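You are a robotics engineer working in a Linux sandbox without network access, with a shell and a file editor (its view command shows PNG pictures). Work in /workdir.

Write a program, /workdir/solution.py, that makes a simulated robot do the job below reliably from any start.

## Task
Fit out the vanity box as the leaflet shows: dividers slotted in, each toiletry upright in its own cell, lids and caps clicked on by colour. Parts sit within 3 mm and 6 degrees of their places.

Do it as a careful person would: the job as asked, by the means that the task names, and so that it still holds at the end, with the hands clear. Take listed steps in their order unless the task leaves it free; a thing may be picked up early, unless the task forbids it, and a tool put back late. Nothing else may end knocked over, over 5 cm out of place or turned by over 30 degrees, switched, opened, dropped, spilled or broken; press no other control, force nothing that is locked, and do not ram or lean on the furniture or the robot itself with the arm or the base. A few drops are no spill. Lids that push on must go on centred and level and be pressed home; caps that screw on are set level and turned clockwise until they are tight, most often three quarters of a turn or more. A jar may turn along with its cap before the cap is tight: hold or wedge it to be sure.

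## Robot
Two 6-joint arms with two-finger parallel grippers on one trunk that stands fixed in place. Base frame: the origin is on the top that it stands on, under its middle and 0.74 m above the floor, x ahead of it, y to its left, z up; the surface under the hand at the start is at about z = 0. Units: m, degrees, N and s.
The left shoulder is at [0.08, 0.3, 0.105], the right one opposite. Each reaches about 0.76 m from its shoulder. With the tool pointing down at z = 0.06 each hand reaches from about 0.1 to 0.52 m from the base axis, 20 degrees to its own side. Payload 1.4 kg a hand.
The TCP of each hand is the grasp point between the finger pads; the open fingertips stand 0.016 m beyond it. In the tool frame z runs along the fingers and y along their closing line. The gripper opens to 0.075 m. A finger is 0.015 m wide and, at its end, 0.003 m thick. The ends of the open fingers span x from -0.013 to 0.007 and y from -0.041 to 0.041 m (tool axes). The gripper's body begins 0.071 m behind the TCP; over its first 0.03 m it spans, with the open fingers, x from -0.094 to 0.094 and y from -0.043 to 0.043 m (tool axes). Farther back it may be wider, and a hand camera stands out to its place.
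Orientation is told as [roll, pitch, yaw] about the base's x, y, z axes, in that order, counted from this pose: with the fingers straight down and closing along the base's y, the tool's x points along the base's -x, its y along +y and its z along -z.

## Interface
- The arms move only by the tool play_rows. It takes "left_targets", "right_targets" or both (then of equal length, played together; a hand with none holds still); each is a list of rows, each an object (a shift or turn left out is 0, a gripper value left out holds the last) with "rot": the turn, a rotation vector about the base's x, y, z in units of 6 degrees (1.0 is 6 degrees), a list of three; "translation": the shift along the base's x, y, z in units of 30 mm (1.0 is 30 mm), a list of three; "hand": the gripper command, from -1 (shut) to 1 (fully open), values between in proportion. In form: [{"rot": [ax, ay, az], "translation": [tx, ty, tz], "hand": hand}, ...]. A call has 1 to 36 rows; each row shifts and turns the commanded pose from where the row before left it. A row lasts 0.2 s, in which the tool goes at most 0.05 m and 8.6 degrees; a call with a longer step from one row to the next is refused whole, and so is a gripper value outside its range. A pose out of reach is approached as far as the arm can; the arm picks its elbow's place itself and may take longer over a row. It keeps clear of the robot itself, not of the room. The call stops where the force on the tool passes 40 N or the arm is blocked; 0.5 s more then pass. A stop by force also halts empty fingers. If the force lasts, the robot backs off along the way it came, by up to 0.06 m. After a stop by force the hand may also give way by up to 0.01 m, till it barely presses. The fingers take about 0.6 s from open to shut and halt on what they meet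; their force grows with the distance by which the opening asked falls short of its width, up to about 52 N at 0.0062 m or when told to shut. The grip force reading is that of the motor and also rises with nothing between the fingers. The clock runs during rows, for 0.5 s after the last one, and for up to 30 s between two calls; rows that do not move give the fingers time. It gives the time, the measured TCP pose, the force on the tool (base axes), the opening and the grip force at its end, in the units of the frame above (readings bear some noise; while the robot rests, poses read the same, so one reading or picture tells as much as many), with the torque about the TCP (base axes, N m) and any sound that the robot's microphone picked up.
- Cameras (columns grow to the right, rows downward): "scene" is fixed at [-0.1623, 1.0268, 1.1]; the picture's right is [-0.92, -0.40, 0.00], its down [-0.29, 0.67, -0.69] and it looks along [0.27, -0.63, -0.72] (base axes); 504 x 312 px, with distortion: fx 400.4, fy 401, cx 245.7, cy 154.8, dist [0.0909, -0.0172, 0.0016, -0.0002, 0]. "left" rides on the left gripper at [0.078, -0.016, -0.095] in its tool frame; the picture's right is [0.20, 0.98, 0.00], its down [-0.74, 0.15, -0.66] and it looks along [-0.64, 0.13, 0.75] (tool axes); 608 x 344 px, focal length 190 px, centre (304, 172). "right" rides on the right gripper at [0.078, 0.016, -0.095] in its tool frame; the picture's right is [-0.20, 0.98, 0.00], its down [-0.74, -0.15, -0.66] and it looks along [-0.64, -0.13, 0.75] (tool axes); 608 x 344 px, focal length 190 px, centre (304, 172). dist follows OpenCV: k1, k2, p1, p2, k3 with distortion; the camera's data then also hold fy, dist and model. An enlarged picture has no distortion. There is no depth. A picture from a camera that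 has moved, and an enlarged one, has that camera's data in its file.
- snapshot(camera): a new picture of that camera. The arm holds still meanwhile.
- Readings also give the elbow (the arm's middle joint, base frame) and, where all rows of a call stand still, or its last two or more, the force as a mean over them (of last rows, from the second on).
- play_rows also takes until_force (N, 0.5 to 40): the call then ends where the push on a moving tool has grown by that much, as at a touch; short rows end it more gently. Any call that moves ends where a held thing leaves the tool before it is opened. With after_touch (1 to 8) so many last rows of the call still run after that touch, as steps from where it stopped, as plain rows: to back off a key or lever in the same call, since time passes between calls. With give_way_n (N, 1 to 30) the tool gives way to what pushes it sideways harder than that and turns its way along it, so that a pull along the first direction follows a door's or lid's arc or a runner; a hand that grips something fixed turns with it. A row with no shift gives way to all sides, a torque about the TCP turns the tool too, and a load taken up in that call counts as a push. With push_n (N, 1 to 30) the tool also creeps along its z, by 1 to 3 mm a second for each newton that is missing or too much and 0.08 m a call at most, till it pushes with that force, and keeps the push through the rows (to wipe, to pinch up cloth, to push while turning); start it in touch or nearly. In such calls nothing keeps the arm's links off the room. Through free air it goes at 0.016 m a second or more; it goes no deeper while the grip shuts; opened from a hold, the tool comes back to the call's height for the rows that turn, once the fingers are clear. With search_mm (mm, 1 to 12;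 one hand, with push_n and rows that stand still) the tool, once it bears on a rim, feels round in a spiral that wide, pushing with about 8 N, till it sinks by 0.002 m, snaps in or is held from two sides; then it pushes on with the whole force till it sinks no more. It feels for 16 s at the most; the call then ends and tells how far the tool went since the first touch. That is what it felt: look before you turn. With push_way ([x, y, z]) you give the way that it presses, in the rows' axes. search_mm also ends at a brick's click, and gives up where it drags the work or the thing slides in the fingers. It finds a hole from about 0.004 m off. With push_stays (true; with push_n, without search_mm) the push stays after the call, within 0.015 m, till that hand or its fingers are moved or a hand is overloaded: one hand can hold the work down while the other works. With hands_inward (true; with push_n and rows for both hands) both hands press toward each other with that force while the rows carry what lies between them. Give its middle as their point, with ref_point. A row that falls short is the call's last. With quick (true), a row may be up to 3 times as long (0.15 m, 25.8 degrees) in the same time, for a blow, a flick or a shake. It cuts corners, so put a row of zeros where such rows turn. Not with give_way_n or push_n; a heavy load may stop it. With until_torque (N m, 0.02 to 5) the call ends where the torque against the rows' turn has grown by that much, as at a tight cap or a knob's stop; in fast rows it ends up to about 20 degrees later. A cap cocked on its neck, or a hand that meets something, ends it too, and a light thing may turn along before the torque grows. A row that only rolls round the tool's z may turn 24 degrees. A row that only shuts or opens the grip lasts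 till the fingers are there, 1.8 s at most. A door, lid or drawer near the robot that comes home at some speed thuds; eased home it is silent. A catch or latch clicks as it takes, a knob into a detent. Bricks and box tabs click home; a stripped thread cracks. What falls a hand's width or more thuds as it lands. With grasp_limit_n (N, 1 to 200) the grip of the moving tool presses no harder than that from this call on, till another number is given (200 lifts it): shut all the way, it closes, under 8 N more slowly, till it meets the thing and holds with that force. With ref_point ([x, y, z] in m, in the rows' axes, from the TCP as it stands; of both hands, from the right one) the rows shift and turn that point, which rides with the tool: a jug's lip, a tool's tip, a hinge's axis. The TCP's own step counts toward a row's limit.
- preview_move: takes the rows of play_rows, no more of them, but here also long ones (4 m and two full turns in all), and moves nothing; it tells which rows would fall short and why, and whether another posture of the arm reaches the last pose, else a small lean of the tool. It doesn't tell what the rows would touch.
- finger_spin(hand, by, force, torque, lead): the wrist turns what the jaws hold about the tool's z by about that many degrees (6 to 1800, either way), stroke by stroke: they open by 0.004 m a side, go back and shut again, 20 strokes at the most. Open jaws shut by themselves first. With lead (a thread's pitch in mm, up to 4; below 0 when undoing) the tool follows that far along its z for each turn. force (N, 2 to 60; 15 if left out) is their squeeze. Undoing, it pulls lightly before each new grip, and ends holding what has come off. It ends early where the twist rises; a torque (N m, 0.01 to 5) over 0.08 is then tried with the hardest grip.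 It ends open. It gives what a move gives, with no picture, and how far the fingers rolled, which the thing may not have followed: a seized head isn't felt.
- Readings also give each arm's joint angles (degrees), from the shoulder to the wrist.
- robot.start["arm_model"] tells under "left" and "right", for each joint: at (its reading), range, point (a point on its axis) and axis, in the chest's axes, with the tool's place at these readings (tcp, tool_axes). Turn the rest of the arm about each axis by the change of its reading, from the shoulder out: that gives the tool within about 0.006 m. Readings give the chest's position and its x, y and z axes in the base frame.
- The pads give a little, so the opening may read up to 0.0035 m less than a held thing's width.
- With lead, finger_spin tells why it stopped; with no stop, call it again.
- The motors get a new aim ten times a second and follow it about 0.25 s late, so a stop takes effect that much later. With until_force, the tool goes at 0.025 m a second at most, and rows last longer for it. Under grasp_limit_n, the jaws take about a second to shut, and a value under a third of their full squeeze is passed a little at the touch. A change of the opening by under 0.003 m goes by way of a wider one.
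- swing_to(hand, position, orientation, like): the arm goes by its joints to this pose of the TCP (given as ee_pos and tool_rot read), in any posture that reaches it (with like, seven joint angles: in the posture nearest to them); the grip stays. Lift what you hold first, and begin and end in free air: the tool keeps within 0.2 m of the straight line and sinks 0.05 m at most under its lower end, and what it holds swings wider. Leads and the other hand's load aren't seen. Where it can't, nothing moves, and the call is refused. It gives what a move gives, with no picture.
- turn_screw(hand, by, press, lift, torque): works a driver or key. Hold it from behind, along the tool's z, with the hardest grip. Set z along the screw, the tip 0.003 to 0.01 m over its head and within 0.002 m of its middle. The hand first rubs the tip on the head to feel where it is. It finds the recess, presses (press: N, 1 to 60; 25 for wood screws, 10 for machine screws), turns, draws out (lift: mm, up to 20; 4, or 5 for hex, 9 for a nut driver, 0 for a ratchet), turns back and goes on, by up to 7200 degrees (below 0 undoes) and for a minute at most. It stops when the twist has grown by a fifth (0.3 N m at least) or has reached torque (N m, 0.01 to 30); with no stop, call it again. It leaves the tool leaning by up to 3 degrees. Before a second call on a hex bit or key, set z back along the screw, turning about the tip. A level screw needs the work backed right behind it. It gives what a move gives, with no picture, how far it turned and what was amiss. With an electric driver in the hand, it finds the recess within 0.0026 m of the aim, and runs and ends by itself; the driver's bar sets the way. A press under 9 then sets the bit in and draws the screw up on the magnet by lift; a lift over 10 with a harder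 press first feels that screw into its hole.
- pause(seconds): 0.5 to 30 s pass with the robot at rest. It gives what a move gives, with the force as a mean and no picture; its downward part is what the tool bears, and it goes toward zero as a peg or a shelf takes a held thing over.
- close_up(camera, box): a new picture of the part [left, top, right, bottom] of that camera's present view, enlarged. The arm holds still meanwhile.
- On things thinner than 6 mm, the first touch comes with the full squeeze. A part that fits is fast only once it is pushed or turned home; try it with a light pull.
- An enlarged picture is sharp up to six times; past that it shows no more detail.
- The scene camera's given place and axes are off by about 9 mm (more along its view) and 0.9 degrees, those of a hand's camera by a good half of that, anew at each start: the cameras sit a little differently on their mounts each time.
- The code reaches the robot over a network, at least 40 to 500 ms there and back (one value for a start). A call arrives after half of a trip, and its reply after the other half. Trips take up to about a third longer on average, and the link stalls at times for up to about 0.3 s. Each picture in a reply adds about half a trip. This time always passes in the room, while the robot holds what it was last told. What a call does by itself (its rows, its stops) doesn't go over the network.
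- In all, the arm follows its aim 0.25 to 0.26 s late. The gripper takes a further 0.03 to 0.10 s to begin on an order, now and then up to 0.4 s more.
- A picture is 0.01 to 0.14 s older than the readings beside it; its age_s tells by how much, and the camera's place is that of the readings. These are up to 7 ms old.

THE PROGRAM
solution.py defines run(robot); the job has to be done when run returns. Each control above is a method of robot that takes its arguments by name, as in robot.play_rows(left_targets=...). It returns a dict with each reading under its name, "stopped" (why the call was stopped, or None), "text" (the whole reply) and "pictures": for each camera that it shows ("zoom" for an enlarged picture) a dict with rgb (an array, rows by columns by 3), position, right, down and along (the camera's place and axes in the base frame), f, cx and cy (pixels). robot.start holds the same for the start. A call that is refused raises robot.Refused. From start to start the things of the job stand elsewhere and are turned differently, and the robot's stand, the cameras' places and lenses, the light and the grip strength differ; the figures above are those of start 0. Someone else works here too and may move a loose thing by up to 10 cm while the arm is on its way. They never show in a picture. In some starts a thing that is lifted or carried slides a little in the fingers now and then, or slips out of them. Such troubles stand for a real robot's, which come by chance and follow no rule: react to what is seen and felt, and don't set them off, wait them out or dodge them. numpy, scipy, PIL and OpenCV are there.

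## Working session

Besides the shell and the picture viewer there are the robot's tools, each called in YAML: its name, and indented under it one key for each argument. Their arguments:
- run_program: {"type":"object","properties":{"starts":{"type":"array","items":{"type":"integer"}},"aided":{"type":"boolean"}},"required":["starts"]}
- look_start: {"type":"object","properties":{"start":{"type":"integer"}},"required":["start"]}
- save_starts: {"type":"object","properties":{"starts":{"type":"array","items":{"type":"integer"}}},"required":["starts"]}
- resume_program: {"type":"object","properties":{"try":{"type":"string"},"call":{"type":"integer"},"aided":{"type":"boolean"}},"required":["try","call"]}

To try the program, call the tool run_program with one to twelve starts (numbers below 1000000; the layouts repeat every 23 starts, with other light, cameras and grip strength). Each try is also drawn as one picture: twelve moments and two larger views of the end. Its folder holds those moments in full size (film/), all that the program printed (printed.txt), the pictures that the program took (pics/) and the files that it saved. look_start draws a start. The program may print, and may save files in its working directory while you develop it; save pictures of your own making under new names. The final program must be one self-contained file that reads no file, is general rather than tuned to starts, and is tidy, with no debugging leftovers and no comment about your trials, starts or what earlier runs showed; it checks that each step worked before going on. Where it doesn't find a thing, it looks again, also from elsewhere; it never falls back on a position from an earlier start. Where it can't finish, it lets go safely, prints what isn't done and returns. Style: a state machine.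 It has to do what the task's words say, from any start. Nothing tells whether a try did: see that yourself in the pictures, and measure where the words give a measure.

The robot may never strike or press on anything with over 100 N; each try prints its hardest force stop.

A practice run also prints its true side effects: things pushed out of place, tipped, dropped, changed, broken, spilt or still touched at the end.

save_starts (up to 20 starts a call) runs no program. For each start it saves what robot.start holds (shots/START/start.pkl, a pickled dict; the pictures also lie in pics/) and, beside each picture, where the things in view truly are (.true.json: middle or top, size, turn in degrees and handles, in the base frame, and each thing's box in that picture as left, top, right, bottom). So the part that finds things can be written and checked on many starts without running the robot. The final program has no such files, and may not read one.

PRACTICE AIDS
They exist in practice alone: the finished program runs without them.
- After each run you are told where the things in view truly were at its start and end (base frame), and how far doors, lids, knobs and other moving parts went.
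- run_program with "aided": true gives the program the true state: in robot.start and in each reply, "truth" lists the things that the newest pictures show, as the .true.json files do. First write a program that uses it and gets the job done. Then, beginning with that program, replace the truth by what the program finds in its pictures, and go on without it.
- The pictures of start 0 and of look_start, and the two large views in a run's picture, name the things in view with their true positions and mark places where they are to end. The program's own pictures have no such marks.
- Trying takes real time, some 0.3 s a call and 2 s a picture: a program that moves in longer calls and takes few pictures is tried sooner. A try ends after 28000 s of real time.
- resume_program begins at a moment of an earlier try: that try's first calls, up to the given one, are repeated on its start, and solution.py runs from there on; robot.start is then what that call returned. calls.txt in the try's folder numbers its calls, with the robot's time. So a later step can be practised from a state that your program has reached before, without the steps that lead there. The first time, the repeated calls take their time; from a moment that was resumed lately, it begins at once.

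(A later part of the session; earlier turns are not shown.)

```bash
cd /workdir && cat src/a_geometry.py src/b_paints.py src/c_solids.py
```

```text
"""Fits out the vanity box: dividers, toiletries, caps and lids, in the leaflet's order.

Known shapes are fitted to the edges in the hand cameras' pictures, grasps and paths are planned
against those shapes, and a state machine (at the end of the file) takes each part to its place
and checks it there.
"""
import itertools
from contextlib import suppress
from functools import cached_property, lru_cache

import cv2
import numpy as np
from scipy.linalg import block_diag
from scipy.optimize import least_squares
from scipy.spatial import ConvexHull
from scipy.spatial.distance import cdist
from scipy.spatial.transform import Rotation

MM = 0.001
DEG = np.pi / 180
EX, EY, EZ = np.eye(3)
SIDES = {"left": 1, "right": -1}


# ---------------------------------------------------------------- poses (4 x 4 matrices)

def unit(v):
    v = np.asarray(v, float)
    return v / np.maximum(np.linalg.norm(v, axis=-1, keepdims=True), 1e-12)


def norm(v):
    return np.linalg.norm(v, axis=-1)


def rot(w):
    """The rotation matrix of a rotation vector."""
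    return cv2.Rodrigues(np.asarray(w, float).reshape(3))[0]


def rotvec(R):
    return Rotation.from_matrix(R[..., :3, :3]).as_rotvec()


def spin(axis, angles):
    """Rotation matrices about the x, y or z axis (0, 1, 2)."""
    i, j = (axis + 1) % 3, (axis + 2) % 3
    R = np.zeros(np.shape(angles) + (3, 3))
    R[..., axis, axis] = 1
    R[..., i, i] = R[..., j, j] = np.cos(angles)
    R[..., j, i] = np.sin(angles)
    R[..., i, j] = -R[..., j, i]
    return R


def pose(p=(0, 0, 0), R=np.eye(3)):
    """A pose, or an array of poses, from places and rotation matrices."""
    T = np.zeros(np.broadcast_shapes(np.shape(p)[:-1], np.shape(R)[:-2]) + (4, 4))
    T[..., :3, :3], T[..., :3, 3], T[..., 3, 3] = R, p, 1
    return T


def inv(T):
    return pose(-T[:3, :3].T @ T[:3, 3], T[:3, :3].T)


def apply(T, points):
    """The points as carried by a pose, or by each of an array of poses."""
    place = T[..., :3, 3] if np.ndim(points) == 1 else T[..., None, :3, 3]
    return np.asarray(points) @ np.swapaxes(T[..., :3, :3], -1, -2) + place


def shifted(T, shift):
    return pose(T[..., :3, 3] + shift, T[..., :3, :3])


def turned(T, w, about):
    """T turned by the rotation vector w about a point."""
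    R = rot(w)
    return pose(about + R @ (T[:3, 3] - about), R @ T[:3, :3])


def nudged(T, twist):
    """T shifted by twist[:3] and turned about its own origin by twist[3:]."""
    return pose(T[:3, 3] + twist[:3], rot(twist[3:]) @ T[:3, :3])


def twist_to(A, B):
    """The twist that nudges A to B."""
    return np.concatenate([B[..., :3, 3] - A[..., :3, 3], rotvec(B @ np.swapaxes(pose(R=A[..., :3, :3]), -1, -2))], -1)


def turn_between(a, b):
    """The shortest rotation vector from direction a to direction b."""
    axis = np.cross(a, b)
    if norm(axis) < 1e-9:
        axis = np.cross(a, [0.3, 0.8, 0.5])
    return unit(axis) * angle_between(a, b)


def angle_between(a, b):
    return np.arccos(np.clip(np.sum(unit(a) * unit(b), axis=-1), -1, 1))


def heading(v):
    return np.arctan2(v[1], v[0])


def flat_pose(x, y, yaw=0.0, z=0.0):
    return pose((x, y, z), rot(yaw * EZ))


def wrap(angle, period=2 * np.pi):
    return (angle + period / 2) % period - period / 2


# ---------------------------------------------------------------- colours

# Against the table's grey: hue (degrees), its spread, range of saturation, range of brightness.
PAINTS = {
    "any": None,
    "label": None,
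    "table": (0, 180, (0.0, 0.008), (0.45, 1.2)),
    "skirting": (42, 15, (0.08, 0.5), (0.08, 0.42)),
    "board": (27, 4, (0.38, 0.6), (0.4, 1.3)),
    "wood": (19, 11, (0.2, 0.72), (0.08, 0.8)),
    "felt": (145, 12, (0.13, 0.35), (0.1, 0.8)),
    "ply": (34, 5, (0.15, 0.38), (0.3, 1.8)),
    "white": (0, 35, (0.033, 0.11), (0.58, 2.2)),
    "paper": (-10, 20, (0.03, 0.07), (0.9, 2.0)),
    "snow": (0, 180, (0.0, 0.06), (1.45, 2.2)),
    "steel": (0, 180, (0.0, 0.11), (0.45, 2.2)),
    "black": (0, 180, (0.0, 0.14), (0.06, 0.45)),
    "pink": (-11, 7, (0.33, 0.6), (0.33, 1.3)),
    "green": (110, 17, (0.36, 0.75), (0.14, 0.9)),
    "yellow": (45, 4, (0.55, 1.0), (0.35, 1.3)),
    "orange": (23, 4, (0.7, 1.15), (0.33, 1.2)),
    "purple": (-80, 16, (0.22, 0.5), (0.25, 1.0)),
    "blue": (-137, 7, (0.35, 0.95), (0.2, 1.3)),
    "red": (2, 6, (0.55, 1.45), (0.18, 1.2)),
    "balm": (40, 3, (0.32, 0.45), (0.8, 1.6)),
    "clay": (43, 4, (0.17, 0.25), (0.7, 1.4)),
}
PAINT = {name: i for i, name in enumerate(PAINTS)}
PAINT_NAMES = list(PAINTS)


def tones(rgb, white):
    """Two chroma coordinates and the logarithm of brightness, against the table's colour."""
    c = rgb / white
    level = c.mean(-1) + 0.02
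    return np.stack([(2 * c[..., 0] - c[..., 1] - c[..., 2]) / (3 * level),
                     (c[..., 1] - c[..., 2]) / (np.sqrt(3) * level), np.log(level)], -1)


def likeness(tone, paint, dulled=False):
    """How well tones suit a paint, from 0 to 1; where shade or gloss may have dulled it, too dark or too pale counts little."""
    if PAINTS[paint] is None:
        return np.ones(tone.shape[:-1], np.float32)
    hue, spread, (pale, deep), (dark, bright) = PAINTS[paint]
    x, y, level = tone[..., 0], tone[..., 1], tone[..., 2]
    saturation = np.hypot(x, y)
    noise = 0.012 + 0.006 * np.exp(-level) + 0.1 * saturation
    off_hue = np.maximum(np.abs(wrap(np.arctan2(y, x) - hue * DEG)) - spread * DEG, 0) * saturation / noise
    off_saturation = (saturation - np.clip(saturation, pale, deep)) / noise
    off_level = (level - np.clip(level, np.log(dark), np.log(bright))) / 0.2
    if dulled:
        off_saturation = np.where(saturation > 0.2 * pale, np.maximum(off_saturation, -0.9), off_saturation)
        off_level = np.maximum(off_level, -0.9)
    miss = off_hue ** 2 + off_saturation ** 2 + off_level ** 2
    return (1 / (1 + miss * miss)).astype(np.float32)


# ---------------------------------------------------------------- solids

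class Shape:
    """What all solids share. Each has corners, and can cast rays, give its lines and tell distances."""

    @cached_property
    def bounds(self):
        return self.corners.min(0), self.corners.max(0)

    @cached_property
    def reach(self):
        return norm(self.corners - np.mean(self.bounds, 0)).max()

    @cached_property
    def skin(self):
        """Points spread evenly over the surface, their normals and paints, and the area of each."""
        rng, middle, hits = np.random.default_rng(0), np.mean(self.bounds, 0), []
        for way in unit(rng.normal(size=(60, 3))):
            eye = middle + 30 * self.reach * way
            rays = unit(rng.uniform(*self.bounds, (60, 3)) - eye)
            depth, normal, paint = self.cast(eye, rays)
            hits.append(np.c_[eye + rays * np.minimum(depth, 99)[:, None], normal, paint][depth < 99])
        hits = np.vstack(hits)
        hits = hits[spread_out(hits[:, :3], 140 if self.reach < 0.06 else 260)]
        return hits[:, :3], hits[:, 3:6], hits[:, 6].astype(int), ConvexHull(self.corners).area / len(hits)


def spread_out(points, count):
    """The indices of so many of the points, each as far as can be from those before it."""
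    chosen, gaps = [], np.full(len(points), np.inf)
    for _ in range(min(count, len(points))):
        chosen.append(gaps.argmax())
        gaps = np.minimum(gaps, norm(points - points[chosen[-1]]))
    return np.array(chosen, int)


class Blocks(Shape):
    """Convex solids, each given by its corners and its paint."""

    def __init__(self, solids):
        planes, edges = [], []
        for corners, _ in solids:
            hull = ConvexHull(corners)
            planes.append(np.unique(hull.equations.round(7), axis=0))
            for i, face in enumerate(hull.simplices):
                for k, j in enumerate(hull.neighbors[i]):
                    if j > i and hull.equations[i, :3] @ hull.equations[j, :3] < 0.98:
                        edges.append(hull.points[np.delete(face, k)])
        most = max(map(len, planes))
        self.planes = np.array([np.resize(p, (most, 4)) for p in planes])
        self.paints = np.array([PAINT[paint] for _, paint in solids])
        self.edges = np.array(edges)
        self.corners = np.vstack([corners for corners, _ in solids])

    def cast(self, eye, rays):
        """Depth, normal and paint where each ray first meets a solid."""
        count, most, _ = self.planes.shape
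        normals = self.planes[..., :3]
        height = normals @ eye + self.planes[..., 3]
        slope = (rays @ normals.reshape(-1, 3).T).reshape(-1, count, most)
        t = -height / np.where(np.abs(slope) < 1e-12, 1e-12, slope)
        inward = np.where(slope <= -1e-12, t, -np.inf)
        enter, leave = inward.max(2), np.where(slope > -1e-12, t, np.inf).min(2)
        enter = np.where((enter < leave) & (enter > 0), enter, np.inf)
        each, first = np.arange(len(rays)), enter.argmin(1)
        return enter[each, first], normals[first, inward[each, first].argmax(1)], self.paints[first]

    def lines(self, eye):
        return self.edges

    def distance(self, points):
        """How far the points lie outside, at least; below zero inside."""
        count, most, _ = self.planes.shape
        flat = self.planes.reshape(-1, 4)
        return (points @ flat[:, :3].T + flat[:, 3]).reshape(-1, count, most).max(2).min(1)


class Lathe(Shape):
    """A solid of revolution about z: a profile of (radius, height in mm, paint of the band from there on)."""

    def __init__(self, profile):
        self.profile, self.nodes = profile, np.array([node[:2] for node in profile], float) * MM
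        self.paints = np.array([PAINT[node[2]] for node in profile[:-1]])
        (self.r0, self.z0), (self.dr, self.dz) = self.nodes[:-1].T, np.diff(self.nodes, axis=0).T
        a = np.linspace(0, 2 * np.pi, 49)
        rings = np.array([np.c_[r * np.cos(a), r * np.sin(a), z + 0 * a] for r, z in self.nodes if r > 0])
        self.rings = np.stack([rings[:, :-1], rings[:, 1:]], 2).reshape(-1, 2, 3)
        self.corners = rings[:, :-1:3].reshape(-1, 3)
        self.outline = np.unique(ConvexHull(np.vstack([self.nodes, self.nodes * [-1, 1]])).equations, axis=0)

    def cast(self, eye, rays):
        flat = np.abs(self.dz) < 1e-9
        k = self.dr / np.where(flat, 1, self.dz)
        radius = self.r0 + k * (eye[2] - self.z0)
        dz = np.where(np.abs(rays[:, 2:]) < 1e-9, 1e-9, rays[:, 2:])
        a = (rays[:, :2] ** 2).sum(1, keepdims=True) - (k * dz) ** 2
        a = np.where(np.abs(a) < 1e-12, 1e-12, a)
        b = rays[:, :2] @ eye[:2, None] - radius * k * dz
        root = b * b - a * (eye[:2] @ eye[:2] - radius ** 2)
        wide = np.sqrt(np.maximum(root, 0))
        t = np.where(flat, (self.z0 - eye[2]) / dz, (-b - np.sign(self.dz) * wide) / a)
        x, y = eye[0] + t * rays[:, :1], eye[1] + t * rays[:, 1:2]
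        along = np.where(flat, (np.hypot(x, y) - self.r0) / np.where(flat, self.dr, 1),
                         (eye[2] + t * dz - self.z0) / np.where(flat, 1, self.dz))
        t = np.where((flat | (root > 0)) & (along >= 0) & (along <= 1) & (t > 0), t, np.inf)
        each, first = np.arange(len(rays)), t.argmin(1)
        out = unit(np.c_[x[each, first], y[each, first]])
        return t[each, first], unit(np.c_[out * self.dz[first, None], -self.dr[first]]), self.paints[first]

    def lines(self, eye):
        """The rings, and the lines along which the sight from the eye grazes the bands."""
        band = self.dz > 0.4 * MM
        r0, z0, dr, dz = self.r0[band], self.z0[band], self.dr[band], self.dz[band]
        cos = (r0 + dr / dz * (eye[2] - z0)) / max(np.hypot(*eye[:2]), 1e-9)
        lines = [self.rings]
        for sign in (-1, 1):
            a = heading(eye) + sign * np.arccos(np.clip(cos, -1, 1))
            ends = [np.c_[r * np.cos(a), r * np.sin(a), z] for r, z in ((r0, z0), (r0 + dr, z0 + dz))]
            lines.append(np.stack(ends, 1)[np.abs(cos) < 1])
        return np.vstack(lines)

    def distance(self, points):
        flat = np.c_[np.hypot(points[:, 0], points[:, 1]), points[:, 2]]
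        return (flat @ self.outline[:, :2].T + self.outline[:, 2]).max(1)


class Balls(Shape):
    """A chain of balls, for the links of an arm."""

    def __init__(self, centres, radii):
        self.centres, self.radii = centres, radii
        self.corners = np.vstack([centres - radii[:, None], centres + radii[:, None]])

    def cast(self, eye, rays):
        to = self.centres - eye
        along = rays @ to.T
        inside = self.radii ** 2 - (to * to).sum(1) + along ** 2
        depth = np.where((inside > 0) & (along > 0), along - np.sqrt(np.abs(inside)), np.inf).min(1)
        return depth, -rays, np.full(len(rays), PAINT["any"])

    def distance(self, points):
        return (cdist(points, self.centres) - self.radii).min(1)


def cuboid(x, y, z, paint):
    """A solid for Blocks from its ranges in mm."""
    return np.array(list(itertools.product(x, y, z)), float) * MM, paint


UPRIGHT = (0, 0, 0)


class Thing:
    """A shape at a pose T, which is None while the thing is not found.

    cues are the paints that it is sought by. Each of its rests is a tilt, the play of that tilt and
    a roll about its own axis, in degrees.
    """

    def __init__(self, name, shape, T=None, paint=None):
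        self.name, self.shape, self.T, self.paint = name, shape, T, paint
        self.middle, self.reach = np.mean(shape.bounds, 0), shape.reach
        self.cues, self.rests = [paint], [UPRIGHT]

    def at(self, T):
        return Thing(self.name, self.shape, T, self.paint)

    @property
    def centre(self):
        return apply(self.T, self.middle)

    @property
    def corners(self):
        return apply(self.T, self.shape.corners)

    def distance(self, points):
        local = (points - self.T[:3, 3]) @ self.T[:3, :3]
        return np.concatenate([self.shape.distance(local[k:k + 2000]) for k in range(0, len(local), 2000)])


def cast(things, eye, rays):
    """For unit rays: the index of the thing first met (-1 for none), the depth, the normal and the paint."""
    which, depth = np.full(len(rays), -1), np.full(len(rays), np.inf)
    normal, paint = np.zeros((len(rays), 3)), np.full(len(rays), PAINT["any"])
    for i, thing in enumerate(things):
        to = thing.centre - eye
        near = np.flatnonzero(to @ to - np.maximum(rays @ to, 0) ** 2 < thing.reach ** 2)
        if len(near):
            R = thing.T[:3, :3]
            t, n, p = thing.shape.cast((eye - thing.T[:3, 3]) @ R, rays[near] @ R)
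            won = t < depth[near]
            near = near[won]
            which[near], depth[near], normal[near], paint[near] = i, t[won], n[won] @ R.T, p[won]
    return which, depth, normal, paint
```

```bash
cd /workdir && cat src/d_shapes.py src/e_view.py
```

```text
# ---------------------------------------------------------------- the box and its parts (mm; origin in the middle of the foot)

FLOOR, RIM = 10.0, 46.0
COLUMN, ROW = 63.0, 57.0


def box_shape():
    inner, wall, pitch = (92, 83), (96, 87), (COLUMN, ROW)
    solids = [cuboid((-wall[0], wall[0]), (-wall[1], wall[1]), (0, FLOOR - 0.1), "wood"),
              cuboid((-inner[0], inner[0]), (-inner[1], inner[1]), (1, FLOOR), "felt")]
    for s in (-1, 1):
        solids.append(cuboid((s * wall[0], s * 104), (-95, 95), (0, RIM), "wood"))
        solids.append(cuboid((-wall[0], wall[0]), (s * wall[1], s * 95), (0, RIM), "wood"))
        for axis, piece in itertools.product((0, 1), (0, 1, 2)):
            corners = []
            for z, slot in ((FLOOR - 0.1, 6), (RIM - 6.5, 6), (RIM, 9.6)):
                end, a, b = wall[1 - axis], (pitch[1 - axis] - slot) / 2, (pitch[1 - axis] + slot) / 2
                ranges = [(s * inner[axis], s * wall[axis]), ((-end, -b), (-a, a), (b, end))[piece]]
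                corners.append(cuboid(ranges[axis], ranges[1 - axis], (z,), "wood")[0])
            solids.append((np.vstack(corners), "wood"))
    return Blocks(solids)


def divider_shape(length, pitch, notches_up):
    notched, whole = ((17, 34), (0, 17)) if notches_up else ((0, 17), (17, 34))
    end, a, b = length / 2, pitch / 2 - 3, pitch / 2 + 3
    return Blocks([cuboid((-end, end), (-2.5, 2.5), whole, "ply")]
                  + [cuboid(span, (-2.5, 2.5), notched, "ply") for span in ((-end, -b), (-a, a), (b, end))])


def turned_shape(*bands):
    """A Lathe from its outline, foot first, as (radius, height, paint from there on); both ends are bevelled."""
    (foot, _, paint), (top, height, top_paint) = bands[0], bands[-1]
    return Lathe([(0, 0, paint), (foot - 1.5, 0, paint), (foot, 1.5, paint), *bands[1:-1],
                  (top, height - 1.3, bands[-2][2]), (top - 1.3, height, top_paint), (0, height, None)])


def bottle_shape(paint, height, collar, neck):
    shoulder, neck_foot = height - 24, height - 11
    return turned_shape((21.5, 0, paint), (21.5, 0.38 * shoulder, "label"), (21.5, 0.94 * shoulder, paint),
                        (21.5, shoulder, paint), (collar, neck_foot, paint), (neck, neck_foot, "white"),
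                        (neck, height, "white"))


def pot_shape(paint, filling, radius):
    return Lathe([(0, 0, paint), (radius - 1.5, 0, paint), (radius, 1.5, paint), (radius, 12, "label"),
                  (radius, 43.5, paint), (radius, 46.5, paint), (radius - 3.6, 46.5, paint), (radius - 3.6, 53.7, paint),
                  (radius - 4.9, 55, paint), (radius - 6, 55, filling), (0, 55, None)])


def cover_shape(paint, radius, height, bore, depth):
    return Lathe([(0, depth, paint), (bore, depth, paint), (bore, 0, paint), (radius, 0, paint),
                  (radius, height - 1.5, paint), (radius - 1.5, height, paint), (0, height, None)])


class Part(Thing):
    """A thing that goes into the box.

    kind is "divider", "round", "carton" or "cover"; home is its pose in the box's frame, or for a cover in that of
    its host; band is the range of heights (mm) at which the fingers can hold it. shunned lists the arms and poses of
    their hands with which handling it went wrong.
    """

    def __init__(self, name, kind, shape, paint, home, band, host=None):
        super().__init__(name, shape, None, paint)
        self.kind, self.home, self.band, self.host = kind, home, band, host
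        self.round = isinstance(shape, Lathe)
        self.size = shape.bounds[1] - shape.bounds[0]
        self.weight = {"divider": 0.15, "cover": 0.05}.get(kind, 0.8)
        self.cover, self.placed, self.lost, self.attempts, self.shunned = None, False, False, 0, []
        if host:
            host.cover = self
        rolls = (0, 90) if kind == "carton" else (0,)
        self.rests = [UPRIGHT] + [(tilt, play, roll) for roll in rolls for tilt, play in ((90, 0), (45, 35))]
        self.rests += [(180, 0, 0)] * (kind != "carton") + [(160, 15, 0)] * (kind == "cover")

    def wear_cover(self):
        """Once its cover is on, the two are one solid."""
        seat = self.cover.home[2, 3] / MM
        top = [(r, seat + z, paint) for r, z, paint in self.cover.shape.profile[3:]]
        body = [node for node in self.shape.profile if node[1] < seat - 0.1]
        self.shape, self.cover.T = Lathe(body + top), None
        self.middle, self.reach, self.size = np.mean(self.shape.bounds, 0), self.shape.reach, np.ptp(self.shape.bounds, axis=0)
        if top[0][0] == body[-1][0]:
            self.band = (self.band[0], top[-1][1])


def leaflet_parts():
    """The parts in the leaflet's order. The box's front is at its -y; columns and rows count from the middle cell."""
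    def cell(column, row, yaw=0):
        return flat_pose(column * COLUMN * MM, row * ROW * MM, yaw * DEG, FLOOR * MM)

    def cover(name, host, shape, seat):
        return Part(name, "cover", shape, host.paint, pose(seat * MM * EZ), (0, shape.bounds[1][2] / MM), host)

    def carton(name, paint, height, column):
        shape = Blocks([cuboid((-25, 25), (-21.5, 21.5), (0, height), paint)])
        return Part(name, "carton", shape, paint, cell(column, 0), (10, height))

    long, short = divider_shape(191, COLUMN, True), divider_shape(173, ROW, False)
    dividers = [Part("long divider", "divider", long, "ply", cell(0, s / 2), (14, 34)) for s in (1, -1)]
    dividers += [Part("short divider", "divider", short, "ply", cell(s / 2, 0, 90), (14, 34)) for s in (-1, 1)]
    rose = Part("rose water bottle", "round", bottle_shape("pink", 84, 12, 8), "pink", cell(-1, 1), (15, 60))
    oil = Part("hair oil bottle", "round", bottle_shape("green", 94, 13, 9.5), "green", cell(0, 1), (15, 70))
    talc = Part("talc tin", "round", turned_shape((22.5, 0, "yellow"), (22.5, 86, "yellow"), (16.3, 94, "yellow"),
                                                  (14, 94, "steel"), (14, 102, "steel")), "yellow", cell(1, 1), (20, 86))
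    caps = [cover("hair oil cap", oil, cover_shape("green", 13.3, 19, 10.5, 13), 83),
            cover("rose water cap", rose, cover_shape("pink", 11.8, 19, 9, 13), 73)]
    tub = Part("cotton bud tub", "round", turned_shape((22, 0, "white"), (22, 69.5, "white"), (23, 69.5, "white"),
                                                       (23, 79, "white")), "white", cell(-1, 0), (15, 68))
    cartons = [carton("sandal soap carton", "orange", 66, 0), carton("henna carton", "purple", 76, 1)]
    pots, lids = [], []
    for column, name, paint, filling, radius in ((-1, "cold cream", "blue", "snow", 23.5), (0, "balm", "red", "balm", 21.5),
                                                 (1, "face clay", "black", "clay", 22.5)):
        pots.append(Part(name + " pot", "round", pot_shape(paint, filling, radius), paint, cell(column, -1), (12, 46.5)))
        pots[-1].cues = [paint, filling]
        lids.append(cover(name + " lid", pots[-1], cover_shape(paint, radius, 13, radius - 3, 9), 46.5))
    return dividers + [rose, oil, talc] + caps + [tub] + cartons + pots + lids


# ---------------------------------------------------------------- what else stands on the table (mm)

BOARD_TOP = 8.0
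RACK_SLOTS = (-130, -80, -30, 20)


def board_shape(with_rails):
    rails = [cuboid((x + s * 3, x + s * 7), (-90, 90), (BOARD_TOP, 18), "any") for x in RACK_SLOTS for s in (-1, 1)]
    return Blocks([cuboid((-160, 160), (-135, 135), (0, BOARD_TOP), "board")] + rails * with_rails)


def leaflet_shape():
    """A sheet that leans back on a prop."""
    def prism(outline, half_width, paint):
        return np.array([(x, y, z) for x, z in outline for y in (-half_width, half_width)]) * MM, paint

    return Blocks([prism(((0, 7), (149, 264), (152, 262), (3, 5)), 210, "paper"),
                   prism(((2, 0), (150, 258), (200, 0)), 195, "any")])


def slab(name, x, y, z):
    return Thing(name, Blocks([cuboid(x, y, z, "any")]), np.eye(4))


def post(x, y, radius, height):
    return Thing("stand", Lathe([(0, 0, "any"), (radius, 0, "any"), (radius, height, "any"), (0, height, None)]), flat_pose(x, y))


# ---------------------------------------------------------------- the robot's own shape (mm, in the tool's frame)

# A finger, level by level: z, its far and near edge in x, its inner and outer face in y from the pad.
FINGER_LEVELS = np.array([(16, -4.1, 7, 0, 2.6), (3, -15, 7.4, 0, 4.7), (-12, -27.2, 7.5, 0.6, 7.2),
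                          (-35, -47.6, 8.4, 1.9, 15.8), (-50, -71.3, 6.3, 4.1, 24.4), (-61, -94, 5.6, 3, 26.2)])
FINGERS = {s: Blocks([(np.array([(x, s * y, z) for z, far, near, *ys in pair for x in (far, near) for y in ys]) * MM, "black")
                      for pair in zip(FINGER_LEVELS, FINGER_LEVELS[1:])]) for s in (-1, 1)}
SLIDES = {s: Blocks([cuboid((-44, 7), (s * 26, -s * 42), (-68, -59), "any")]) for s in (-1, 1)}
PALM = Blocks([cuboid((-85, 9), (-44, 44), (-83, -62), "any"), cuboid((-72, -14), (-30, 30), (-190, -83), "any")])
WIDEST = 0.075


def hand_things(side, T, width):
    """The fingers, then the rest of the hand that its own camera sees."""
    jaws = {s: T @ pose(s * width / 2 * EY) for s in (-1, 1)}
    return ([Thing("finger", FINGERS[s], jaws[s]) for s in (-1, 1)]
            + [Thing("slide", SLIDES[SIDES[side]], jaws[SIDES[side]]), Thing("palm", PALM, T)])


@lru_cache(maxsize=None)
def hand_balls(side, width_mm):
    """Centres and radii of balls that cover the hand; on the fingers they are mere points."""
    balls = []
    for z in (16, 12, 8, 4, 0, -4, -8, -12, -17, -22, -28, -35, -42, -50, -56, -61, -68):
        far, near, inner, outer = (np.interp(-z, -FINGER_LEVELS[:, 0], FINGER_LEVELS[:, k]) for k in range(1, 5))
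        section = [(x, outer) for x in np.linspace(far, near, int((near - far) / (6 - z / 8)) + 2)]
        section += [(x, inner) for x in np.linspace(far, near, 3)]
        balls += [(x, s * (width_mm / 2 + y), z, 0) for x, y in section for s in (-1, 1)]
    balls += [(x, y, -70, 14) for x in np.linspace(-76, -4, 5) for y in np.linspace(-32, 32, 5)]
    balls += [(-44, 0, z, 32) for z in (-105, -135, -165)]
    balls += [(x, -SIDES[side] * 9, -116, 12) for x in (0, 20, 40, 60)] + [(86, -SIDES[side] * 18, -104, 20)]
    balls = np.array(balls) * MM
    return balls[:, :3], balls[:, 3]
# ---------------------------------------------------------------- pictures and the fitting of shapes to them

def project(X, f, centre):
    """The pixels of points in a camera's frame; far outside the picture for those behind it."""
    return np.where(X[..., 2:] > 5 * MM, f * X[..., :2] / np.maximum(X[..., 2:], MM) + centre, -1e4)


class View:
    """A picture with its camera's pose T (x right, y down, z along the sight).

    riders are the things that move with the camera, in its frame; robot is the rest of the robot as it stood.
    """

    def __init__(self, rgb, f, centre, T, white):
        self.rgb, self.f, self.centre, self.T = rgb, f, np.asarray(centre, float), T
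        self.size = np.array(rgb.shape[1::-1])
        self.soft = cv2.GaussianBlur(np.float32(rgb), (0, 0), 0.7)
        self.riders, self.robot = [], []
        self.balance(white)

    def balance(self, white):
        self.white, self.likes, self.half = np.asarray(white, np.float32), {}, None

    @property
    def hiders(self):
        return [thing.at(self.T @ thing.T) for thing in self.riders] + self.robot

    @property
    def eye(self):
        return self.T[:3, 3]

    def local(self, points):
        return (points - self.eye) @ self.T[:3, :3]

    def project(self, points):
        return project(self.local(points), self.f, self.centre)

    def inside(self, uv, border=0):
        return ((uv >= border) & (uv <= self.size - 1 - border)).all(-1)

    def rays(self, uv):
        xy = (np.asarray(uv, float) - self.centre) / self.f
        return unit(np.concatenate([xy, np.ones_like(xy[..., :1])], -1)) @ self.T[:3, :3].T

    def on_level(self, uv, z):
        """Where the sight through pixels meets the height z."""
        rays = self.rays(uv)
        return self.eye + rays * (z - self.eye[2]) / np.minimum(rays[..., 2:], -0.02)

    @cached_property
    def palette(self):
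        """The picture's colours, and for each pixel which of them it has."""
        shifts = np.array([16, 8, 0])
        codes, index = np.unique(np.rint(self.soft).astype(int) @ (1 << shifts), return_inverse=True)
        return np.float32(codes[:, None] >> shifts & 255), np.int32(index).reshape(self.soft.shape[:2])

    def like(self, paint, at=...):
        """How well the pixels at (rows, columns) suit a paint."""
        colours, index = self.palette
        if paint not in self.likes:
            self.likes[paint] = likeness(tones(colours, self.white), paint)
        return self.likes[paint][index[at]]

    def coarser(self, halvings):
        """The same view with fewer pixels."""
        if not halvings:
            return self
        if self.half is None:
            w, h = self.size // 2
            rgb = cv2.resize(np.float32(self.rgb[:2 * h, :2 * w]), (w, h), interpolation=cv2.INTER_AREA)
            self.half = View(rgb, self.f / 2, (self.centre - 0.5) / 2, self.T, self.white)
        self.half.T = self.T
        return self.half.coarser(halvings - 1)


def sample(image, uv):
    uv = np.asarray(uv, np.float32)
    grid = uv.reshape(len(uv), -1, 2)
    out = cv2.remap(image, grid, None, cv2.INTER_LINEAR, borderMode=cv2.BORDER_REPLICATE)
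    return out.reshape(uv.shape[:-1] + image.shape[2:])


def expected_edges(view, thing, world, most=260):
    """Points on the thing's visible edges: place, pixel, direction across, paints on either side; and the edges' length."""
    lines = apply(thing.T, thing.shape.lines(apply(inv(thing.T), view.eye)))
    pieces = np.ceil(norm(lines[:, 1] - lines[:, 0]) / (8 * MM) + 1e-9).astype(int)
    line = np.repeat(np.arange(len(lines)), pieces)
    step = ((lines[:, 1] - lines[:, 0]) / pieces[:, None])[line]
    starts = lines[line, 0] + step * (np.arange(len(line)) - np.repeat(np.cumsum(pieces) - pieces, pieces))[:, None]
    a, b = view.project(starts), view.project(starts + step)
    lengths = np.where(view.inside(a, -20) & view.inside(b, -20), norm(b - a), 0)
    ends = np.cumsum(lengths)
    gap = max(2.5, ends[-1] / (4 * most))
    marks = np.arange(gap / 2, ends[-1], gap)
    k = np.searchsorted(ends, marks)
    points = starts[k] + step[k] * (1 - (ends[k] - marks) / lengths[k])[:, None]
    uv, across = view.project(points), unit(b - a)[k, ::-1] * [1, -1]
    keep = view.inside(uv, 3)
    if keep.any():
        keep[keep] = cast(world, view.eye, view.rays(uv[keep]))[1] > norm(points[keep] - view.eye) - 1.5 * MM
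    points, uv, across = points[keep], uv[keep], across[keep]
    if not len(points):
        return points, uv, across, np.zeros((0, 2), int), 0.0
    beside = uv[:, None] + across[:, None] * np.array([-2.2, -0.6, 0.6, 2.2])[:, None]
    which, depth, normal, paint = (x.reshape((len(uv), 4) + x.shape[1:])
                                   for x in cast(world, view.eye, view.rays(beside.reshape(-1, 2))))
    depth = np.minimum(depth, 9)
    own = (which[:, 1:3] == world.index(thing)).any(1)
    edge = ((paint[:, 1] != paint[:, 2]) | (np.sum(normal[:, 1] * normal[:, 2], 1) < 0.8)
            | (np.abs(depth[:, 1] - depth[:, 2]) > 0.08 * depth[:, 1]))
    clean = (paint[:, 0] == paint[:, 1]) & (paint[:, 2] == paint[:, 3])
    labels = (paint[:, 1:3] == PAINT["label"]).any(1) & (which[:, 1] == which[:, 2])
    keep = np.flatnonzero(own & edge & clean & ~labels)
    length, keep = gap * len(keep), keep[np.linspace(0, len(keep) - 1, min(most, len(keep))).astype(int)]
    return points[keep], uv[keep], across[keep], paint[keep][:, 1:3], length


def seen_edges(view, uv, across, paints, reach):
    """Up to three edges in the picture across each expected one: their offsets in pixels and their merits."""
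    t = np.arange(-reach - 3, reach + 3.1, 0.5)
    path = uv[:, None] + across[:, None] * t[:, None]
    along = (across[:, ::-1] * [1, -1])[:, None]
    colour = sum(sample(view.soft, path + k * along) for k in (-1.2, 0, 1.2)) / (3 * view.white)
    change = norm(colour[:, 2:] - colour[:, :-2])[:, 3:-3]
    level = colour.mean(2)[:, 4:-4]
    sides = np.ones((2, 2) + change.shape)
    tone = tones(colour, np.ones(3))
    for side in (0, 1):
        for paint in np.unique(paints[:, side]):
            rows = paints[:, side] == paint
            like = likeness(tone[rows], PAINT_NAMES[paint], dulled=True)
            sides[side, 0, rows], sides[side, 1, rows] = like[:, :-8], like[:, 8:]
    suits = (0.14 + 0.92 * sides[0, 0]) * (0.14 + 0.92 * sides[1, 1])
    vague = np.array([PAINTS[name] is None for name in PAINT_NAMES])[paints]
    suits *= np.where(vague[:, 1:] & ~vague[:, :1], 1 - 0.75 * sides[0, 1], 1)
    suits *= np.where(vague[:, :1] & ~vague[:, 1:], 1 - 0.75 * sides[1, 0], 1)
    contrast = (change / (0.035 + 0.06 * level)) ** 2
    merit = (suits * contrast / (1 + contrast))[:, 1:-1]
    before, here, after = change[:, :-2], change[:, 1:-1], change[:, 2:]
    merit = np.where((here > before) & (here >= after) & view.inside(path[:, 5:-5], 1), merit, 0)
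    offset = t[5:-5] + 0.25 * np.clip((before - after) / np.minimum(before - 2 * here + after, -1e-9), -1, 1)
    best = np.argsort(-merit, 1)[:, :3]
    return np.take_along_axis(offset, best, 1), np.take_along_axis(merit, best, 1)


def firmness(shift, turn, frame=np.eye(4)):
    """The information matrix of a pose known to so many mm and degrees (one number, or one for each axis of a frame)."""
    axes = np.kron(np.eye(2), frame[:3, :3])
    return axes @ np.diag(np.r_[np.ones(3) * shift * MM, np.ones(3) * turn * DEG] ** -2.0) @ axes.T


def stages_for(view, thing, error):
    """The stages of a fit that begins up to so many mm off."""
    pixels = error * MM * view.f / norm(thing.centre - view.eye)
    halvings = int(np.clip(np.ceil(np.log2(pixels / 6)), 0, 3))
    return [(halvings, 7)] + [(h, 5) for h in range(halvings, -1, -1)] + [(0, 2.5)]


SCATTER = np.random.default_rng(0).normal(size=(20, 60))


class Fit:
    """Moves cameras and things until the things' edges lie on those in the pictures.

    free maps a view or a thing to the firmness of its present pose; marks are things that stay put.
    Each stage tells how often the pictures are halved and how many pixels away an edge is sought.
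    For each thing, length then tells how many pixels of edge should show, and share how much of that does.
    """

    def __init__(self, views, world, free, marks=(), stages=((1, 7), (0, 5), (0, 2.5))):
        self.views, self.world, self.movers = views, world, list(free)
        self.things = [m for m in self.movers if m not in views] + list(marks)
        self.guess = [m.T for m in self.movers]
        self.prior = block_diag(*free.values())
        self.gained, self.share, self.length = 0 * self.prior, {}, {}
        for halvings, reach in stages:
            self.step(halvings, reach)

    def slopes(self, view, focal, thing, points, across):
        """How the movers' twists shift the points across their edges, in pixels."""
        X = view.local(points)
        push = focal / X[:, 2:] * np.c_[across, -np.sum(across * X[:, :2], 1) / X[:, 2]] @ view.T[:3, :3].T
        J = np.zeros((len(points), len(self.prior)))
        for i, mover in enumerate(self.movers):
            if mover is view or mover is thing:
                J[:, 6 * i:6 * i + 6] = (1 if mover is thing else -1) * np.c_[push, np.cross(points - mover.T[:3, 3], push)]
        return J

    def step(self, halvings, reach):
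        found = []
        self.share, self.length = dict.fromkeys(self.things, 0.0), dict.fromkeys(self.things, 0.0)
        for view in self.views:
            coarse, world = view.coarser(halvings), view.hiders + self.world
            for i, thing in enumerate(self.things):
                points, uv, across, paints, length = expected_edges(coarse, thing, world)
                self.length[thing] += length
                if len(uv):
                    blur = np.hypot(0.5, 0.15 * MM * coarse.f / norm(points - view.eye))
                    worth = min(1, 40 / len(uv)) / blur ** 2
                    found.append((self.slopes(view, coarse.f, thing, points, across), np.full(len(uv), i), worth)
                                 + seen_edges(coarse, uv, across, paints, reach))
        if not found:
            return
        J, owner, worth, offset, merit = (np.concatenate(x) for x in zip(*found))
        strayed = np.concatenate([twist_to(guess, m.T) for guess, m in zip(self.guess, self.movers)])

        def improved(moves, widths):
            for width in widths:
                weight = merit * np.exp(-0.5 * ((offset - (moves @ J.T)[..., None]) / width) ** 2)
                total = weight.sum(2, keepdims=True) + 0.12
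                weight *= worth[:, None] / total / max(1.0, width / 1.5) ** 2
                gained = J.T @ (J * weight.sum(2)[..., None])
                gain = np.log(total[..., 0]) @ worth * width ** 2 - 0.5 * np.sum((moves + strayed) @ self.prior * (moves + strayed), 1)
                moves = np.linalg.solve(gained + self.prior, ((weight * offset).sum(2) @ J - self.prior @ strayed)[..., None])[..., 0]
            return moves[gain.argmax()], gained[gain.argmax()]

        narrow = max(0.6, reach / 6)
        move, self.gained = improved(np.zeros((1, len(self.prior))), np.geomspace(reach * 0.7, narrow, 9))
        if reach > 3:
            scatter = np.linalg.cholesky(np.linalg.inv(J.T @ J / len(J) * len(move) / (0.4 * reach) ** 2 + self.prior))
            starts = np.vstack([move, 0 * move, move + SCATTER[:, :len(move)] @ scatter.T])
            move, self.gained = improved(starts, narrow * np.array([1.8, 1.4, 1.2, 1, 1, 1]))
        for i, mover in enumerate(self.movers):
            mover.T = nudged(mover.T, move[6 * i:6 * i + 6])
        close = np.abs(offset - (J @ move)[:, None]) < 1.1
        matched = np.minimum((merit * close).max(1) / 0.3, 1)
        for i, thing in enumerate(self.things):
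            if self.length[thing]:
                self.share[thing] = matched[owner == i].mean()

    def doubt(self, mover):
        """The covariance of a mover's twist."""
        i = 6 * self.movers.index(mover)
        return np.linalg.inv(self.gained + self.prior)[i:i + 6, i:i + 6]
```

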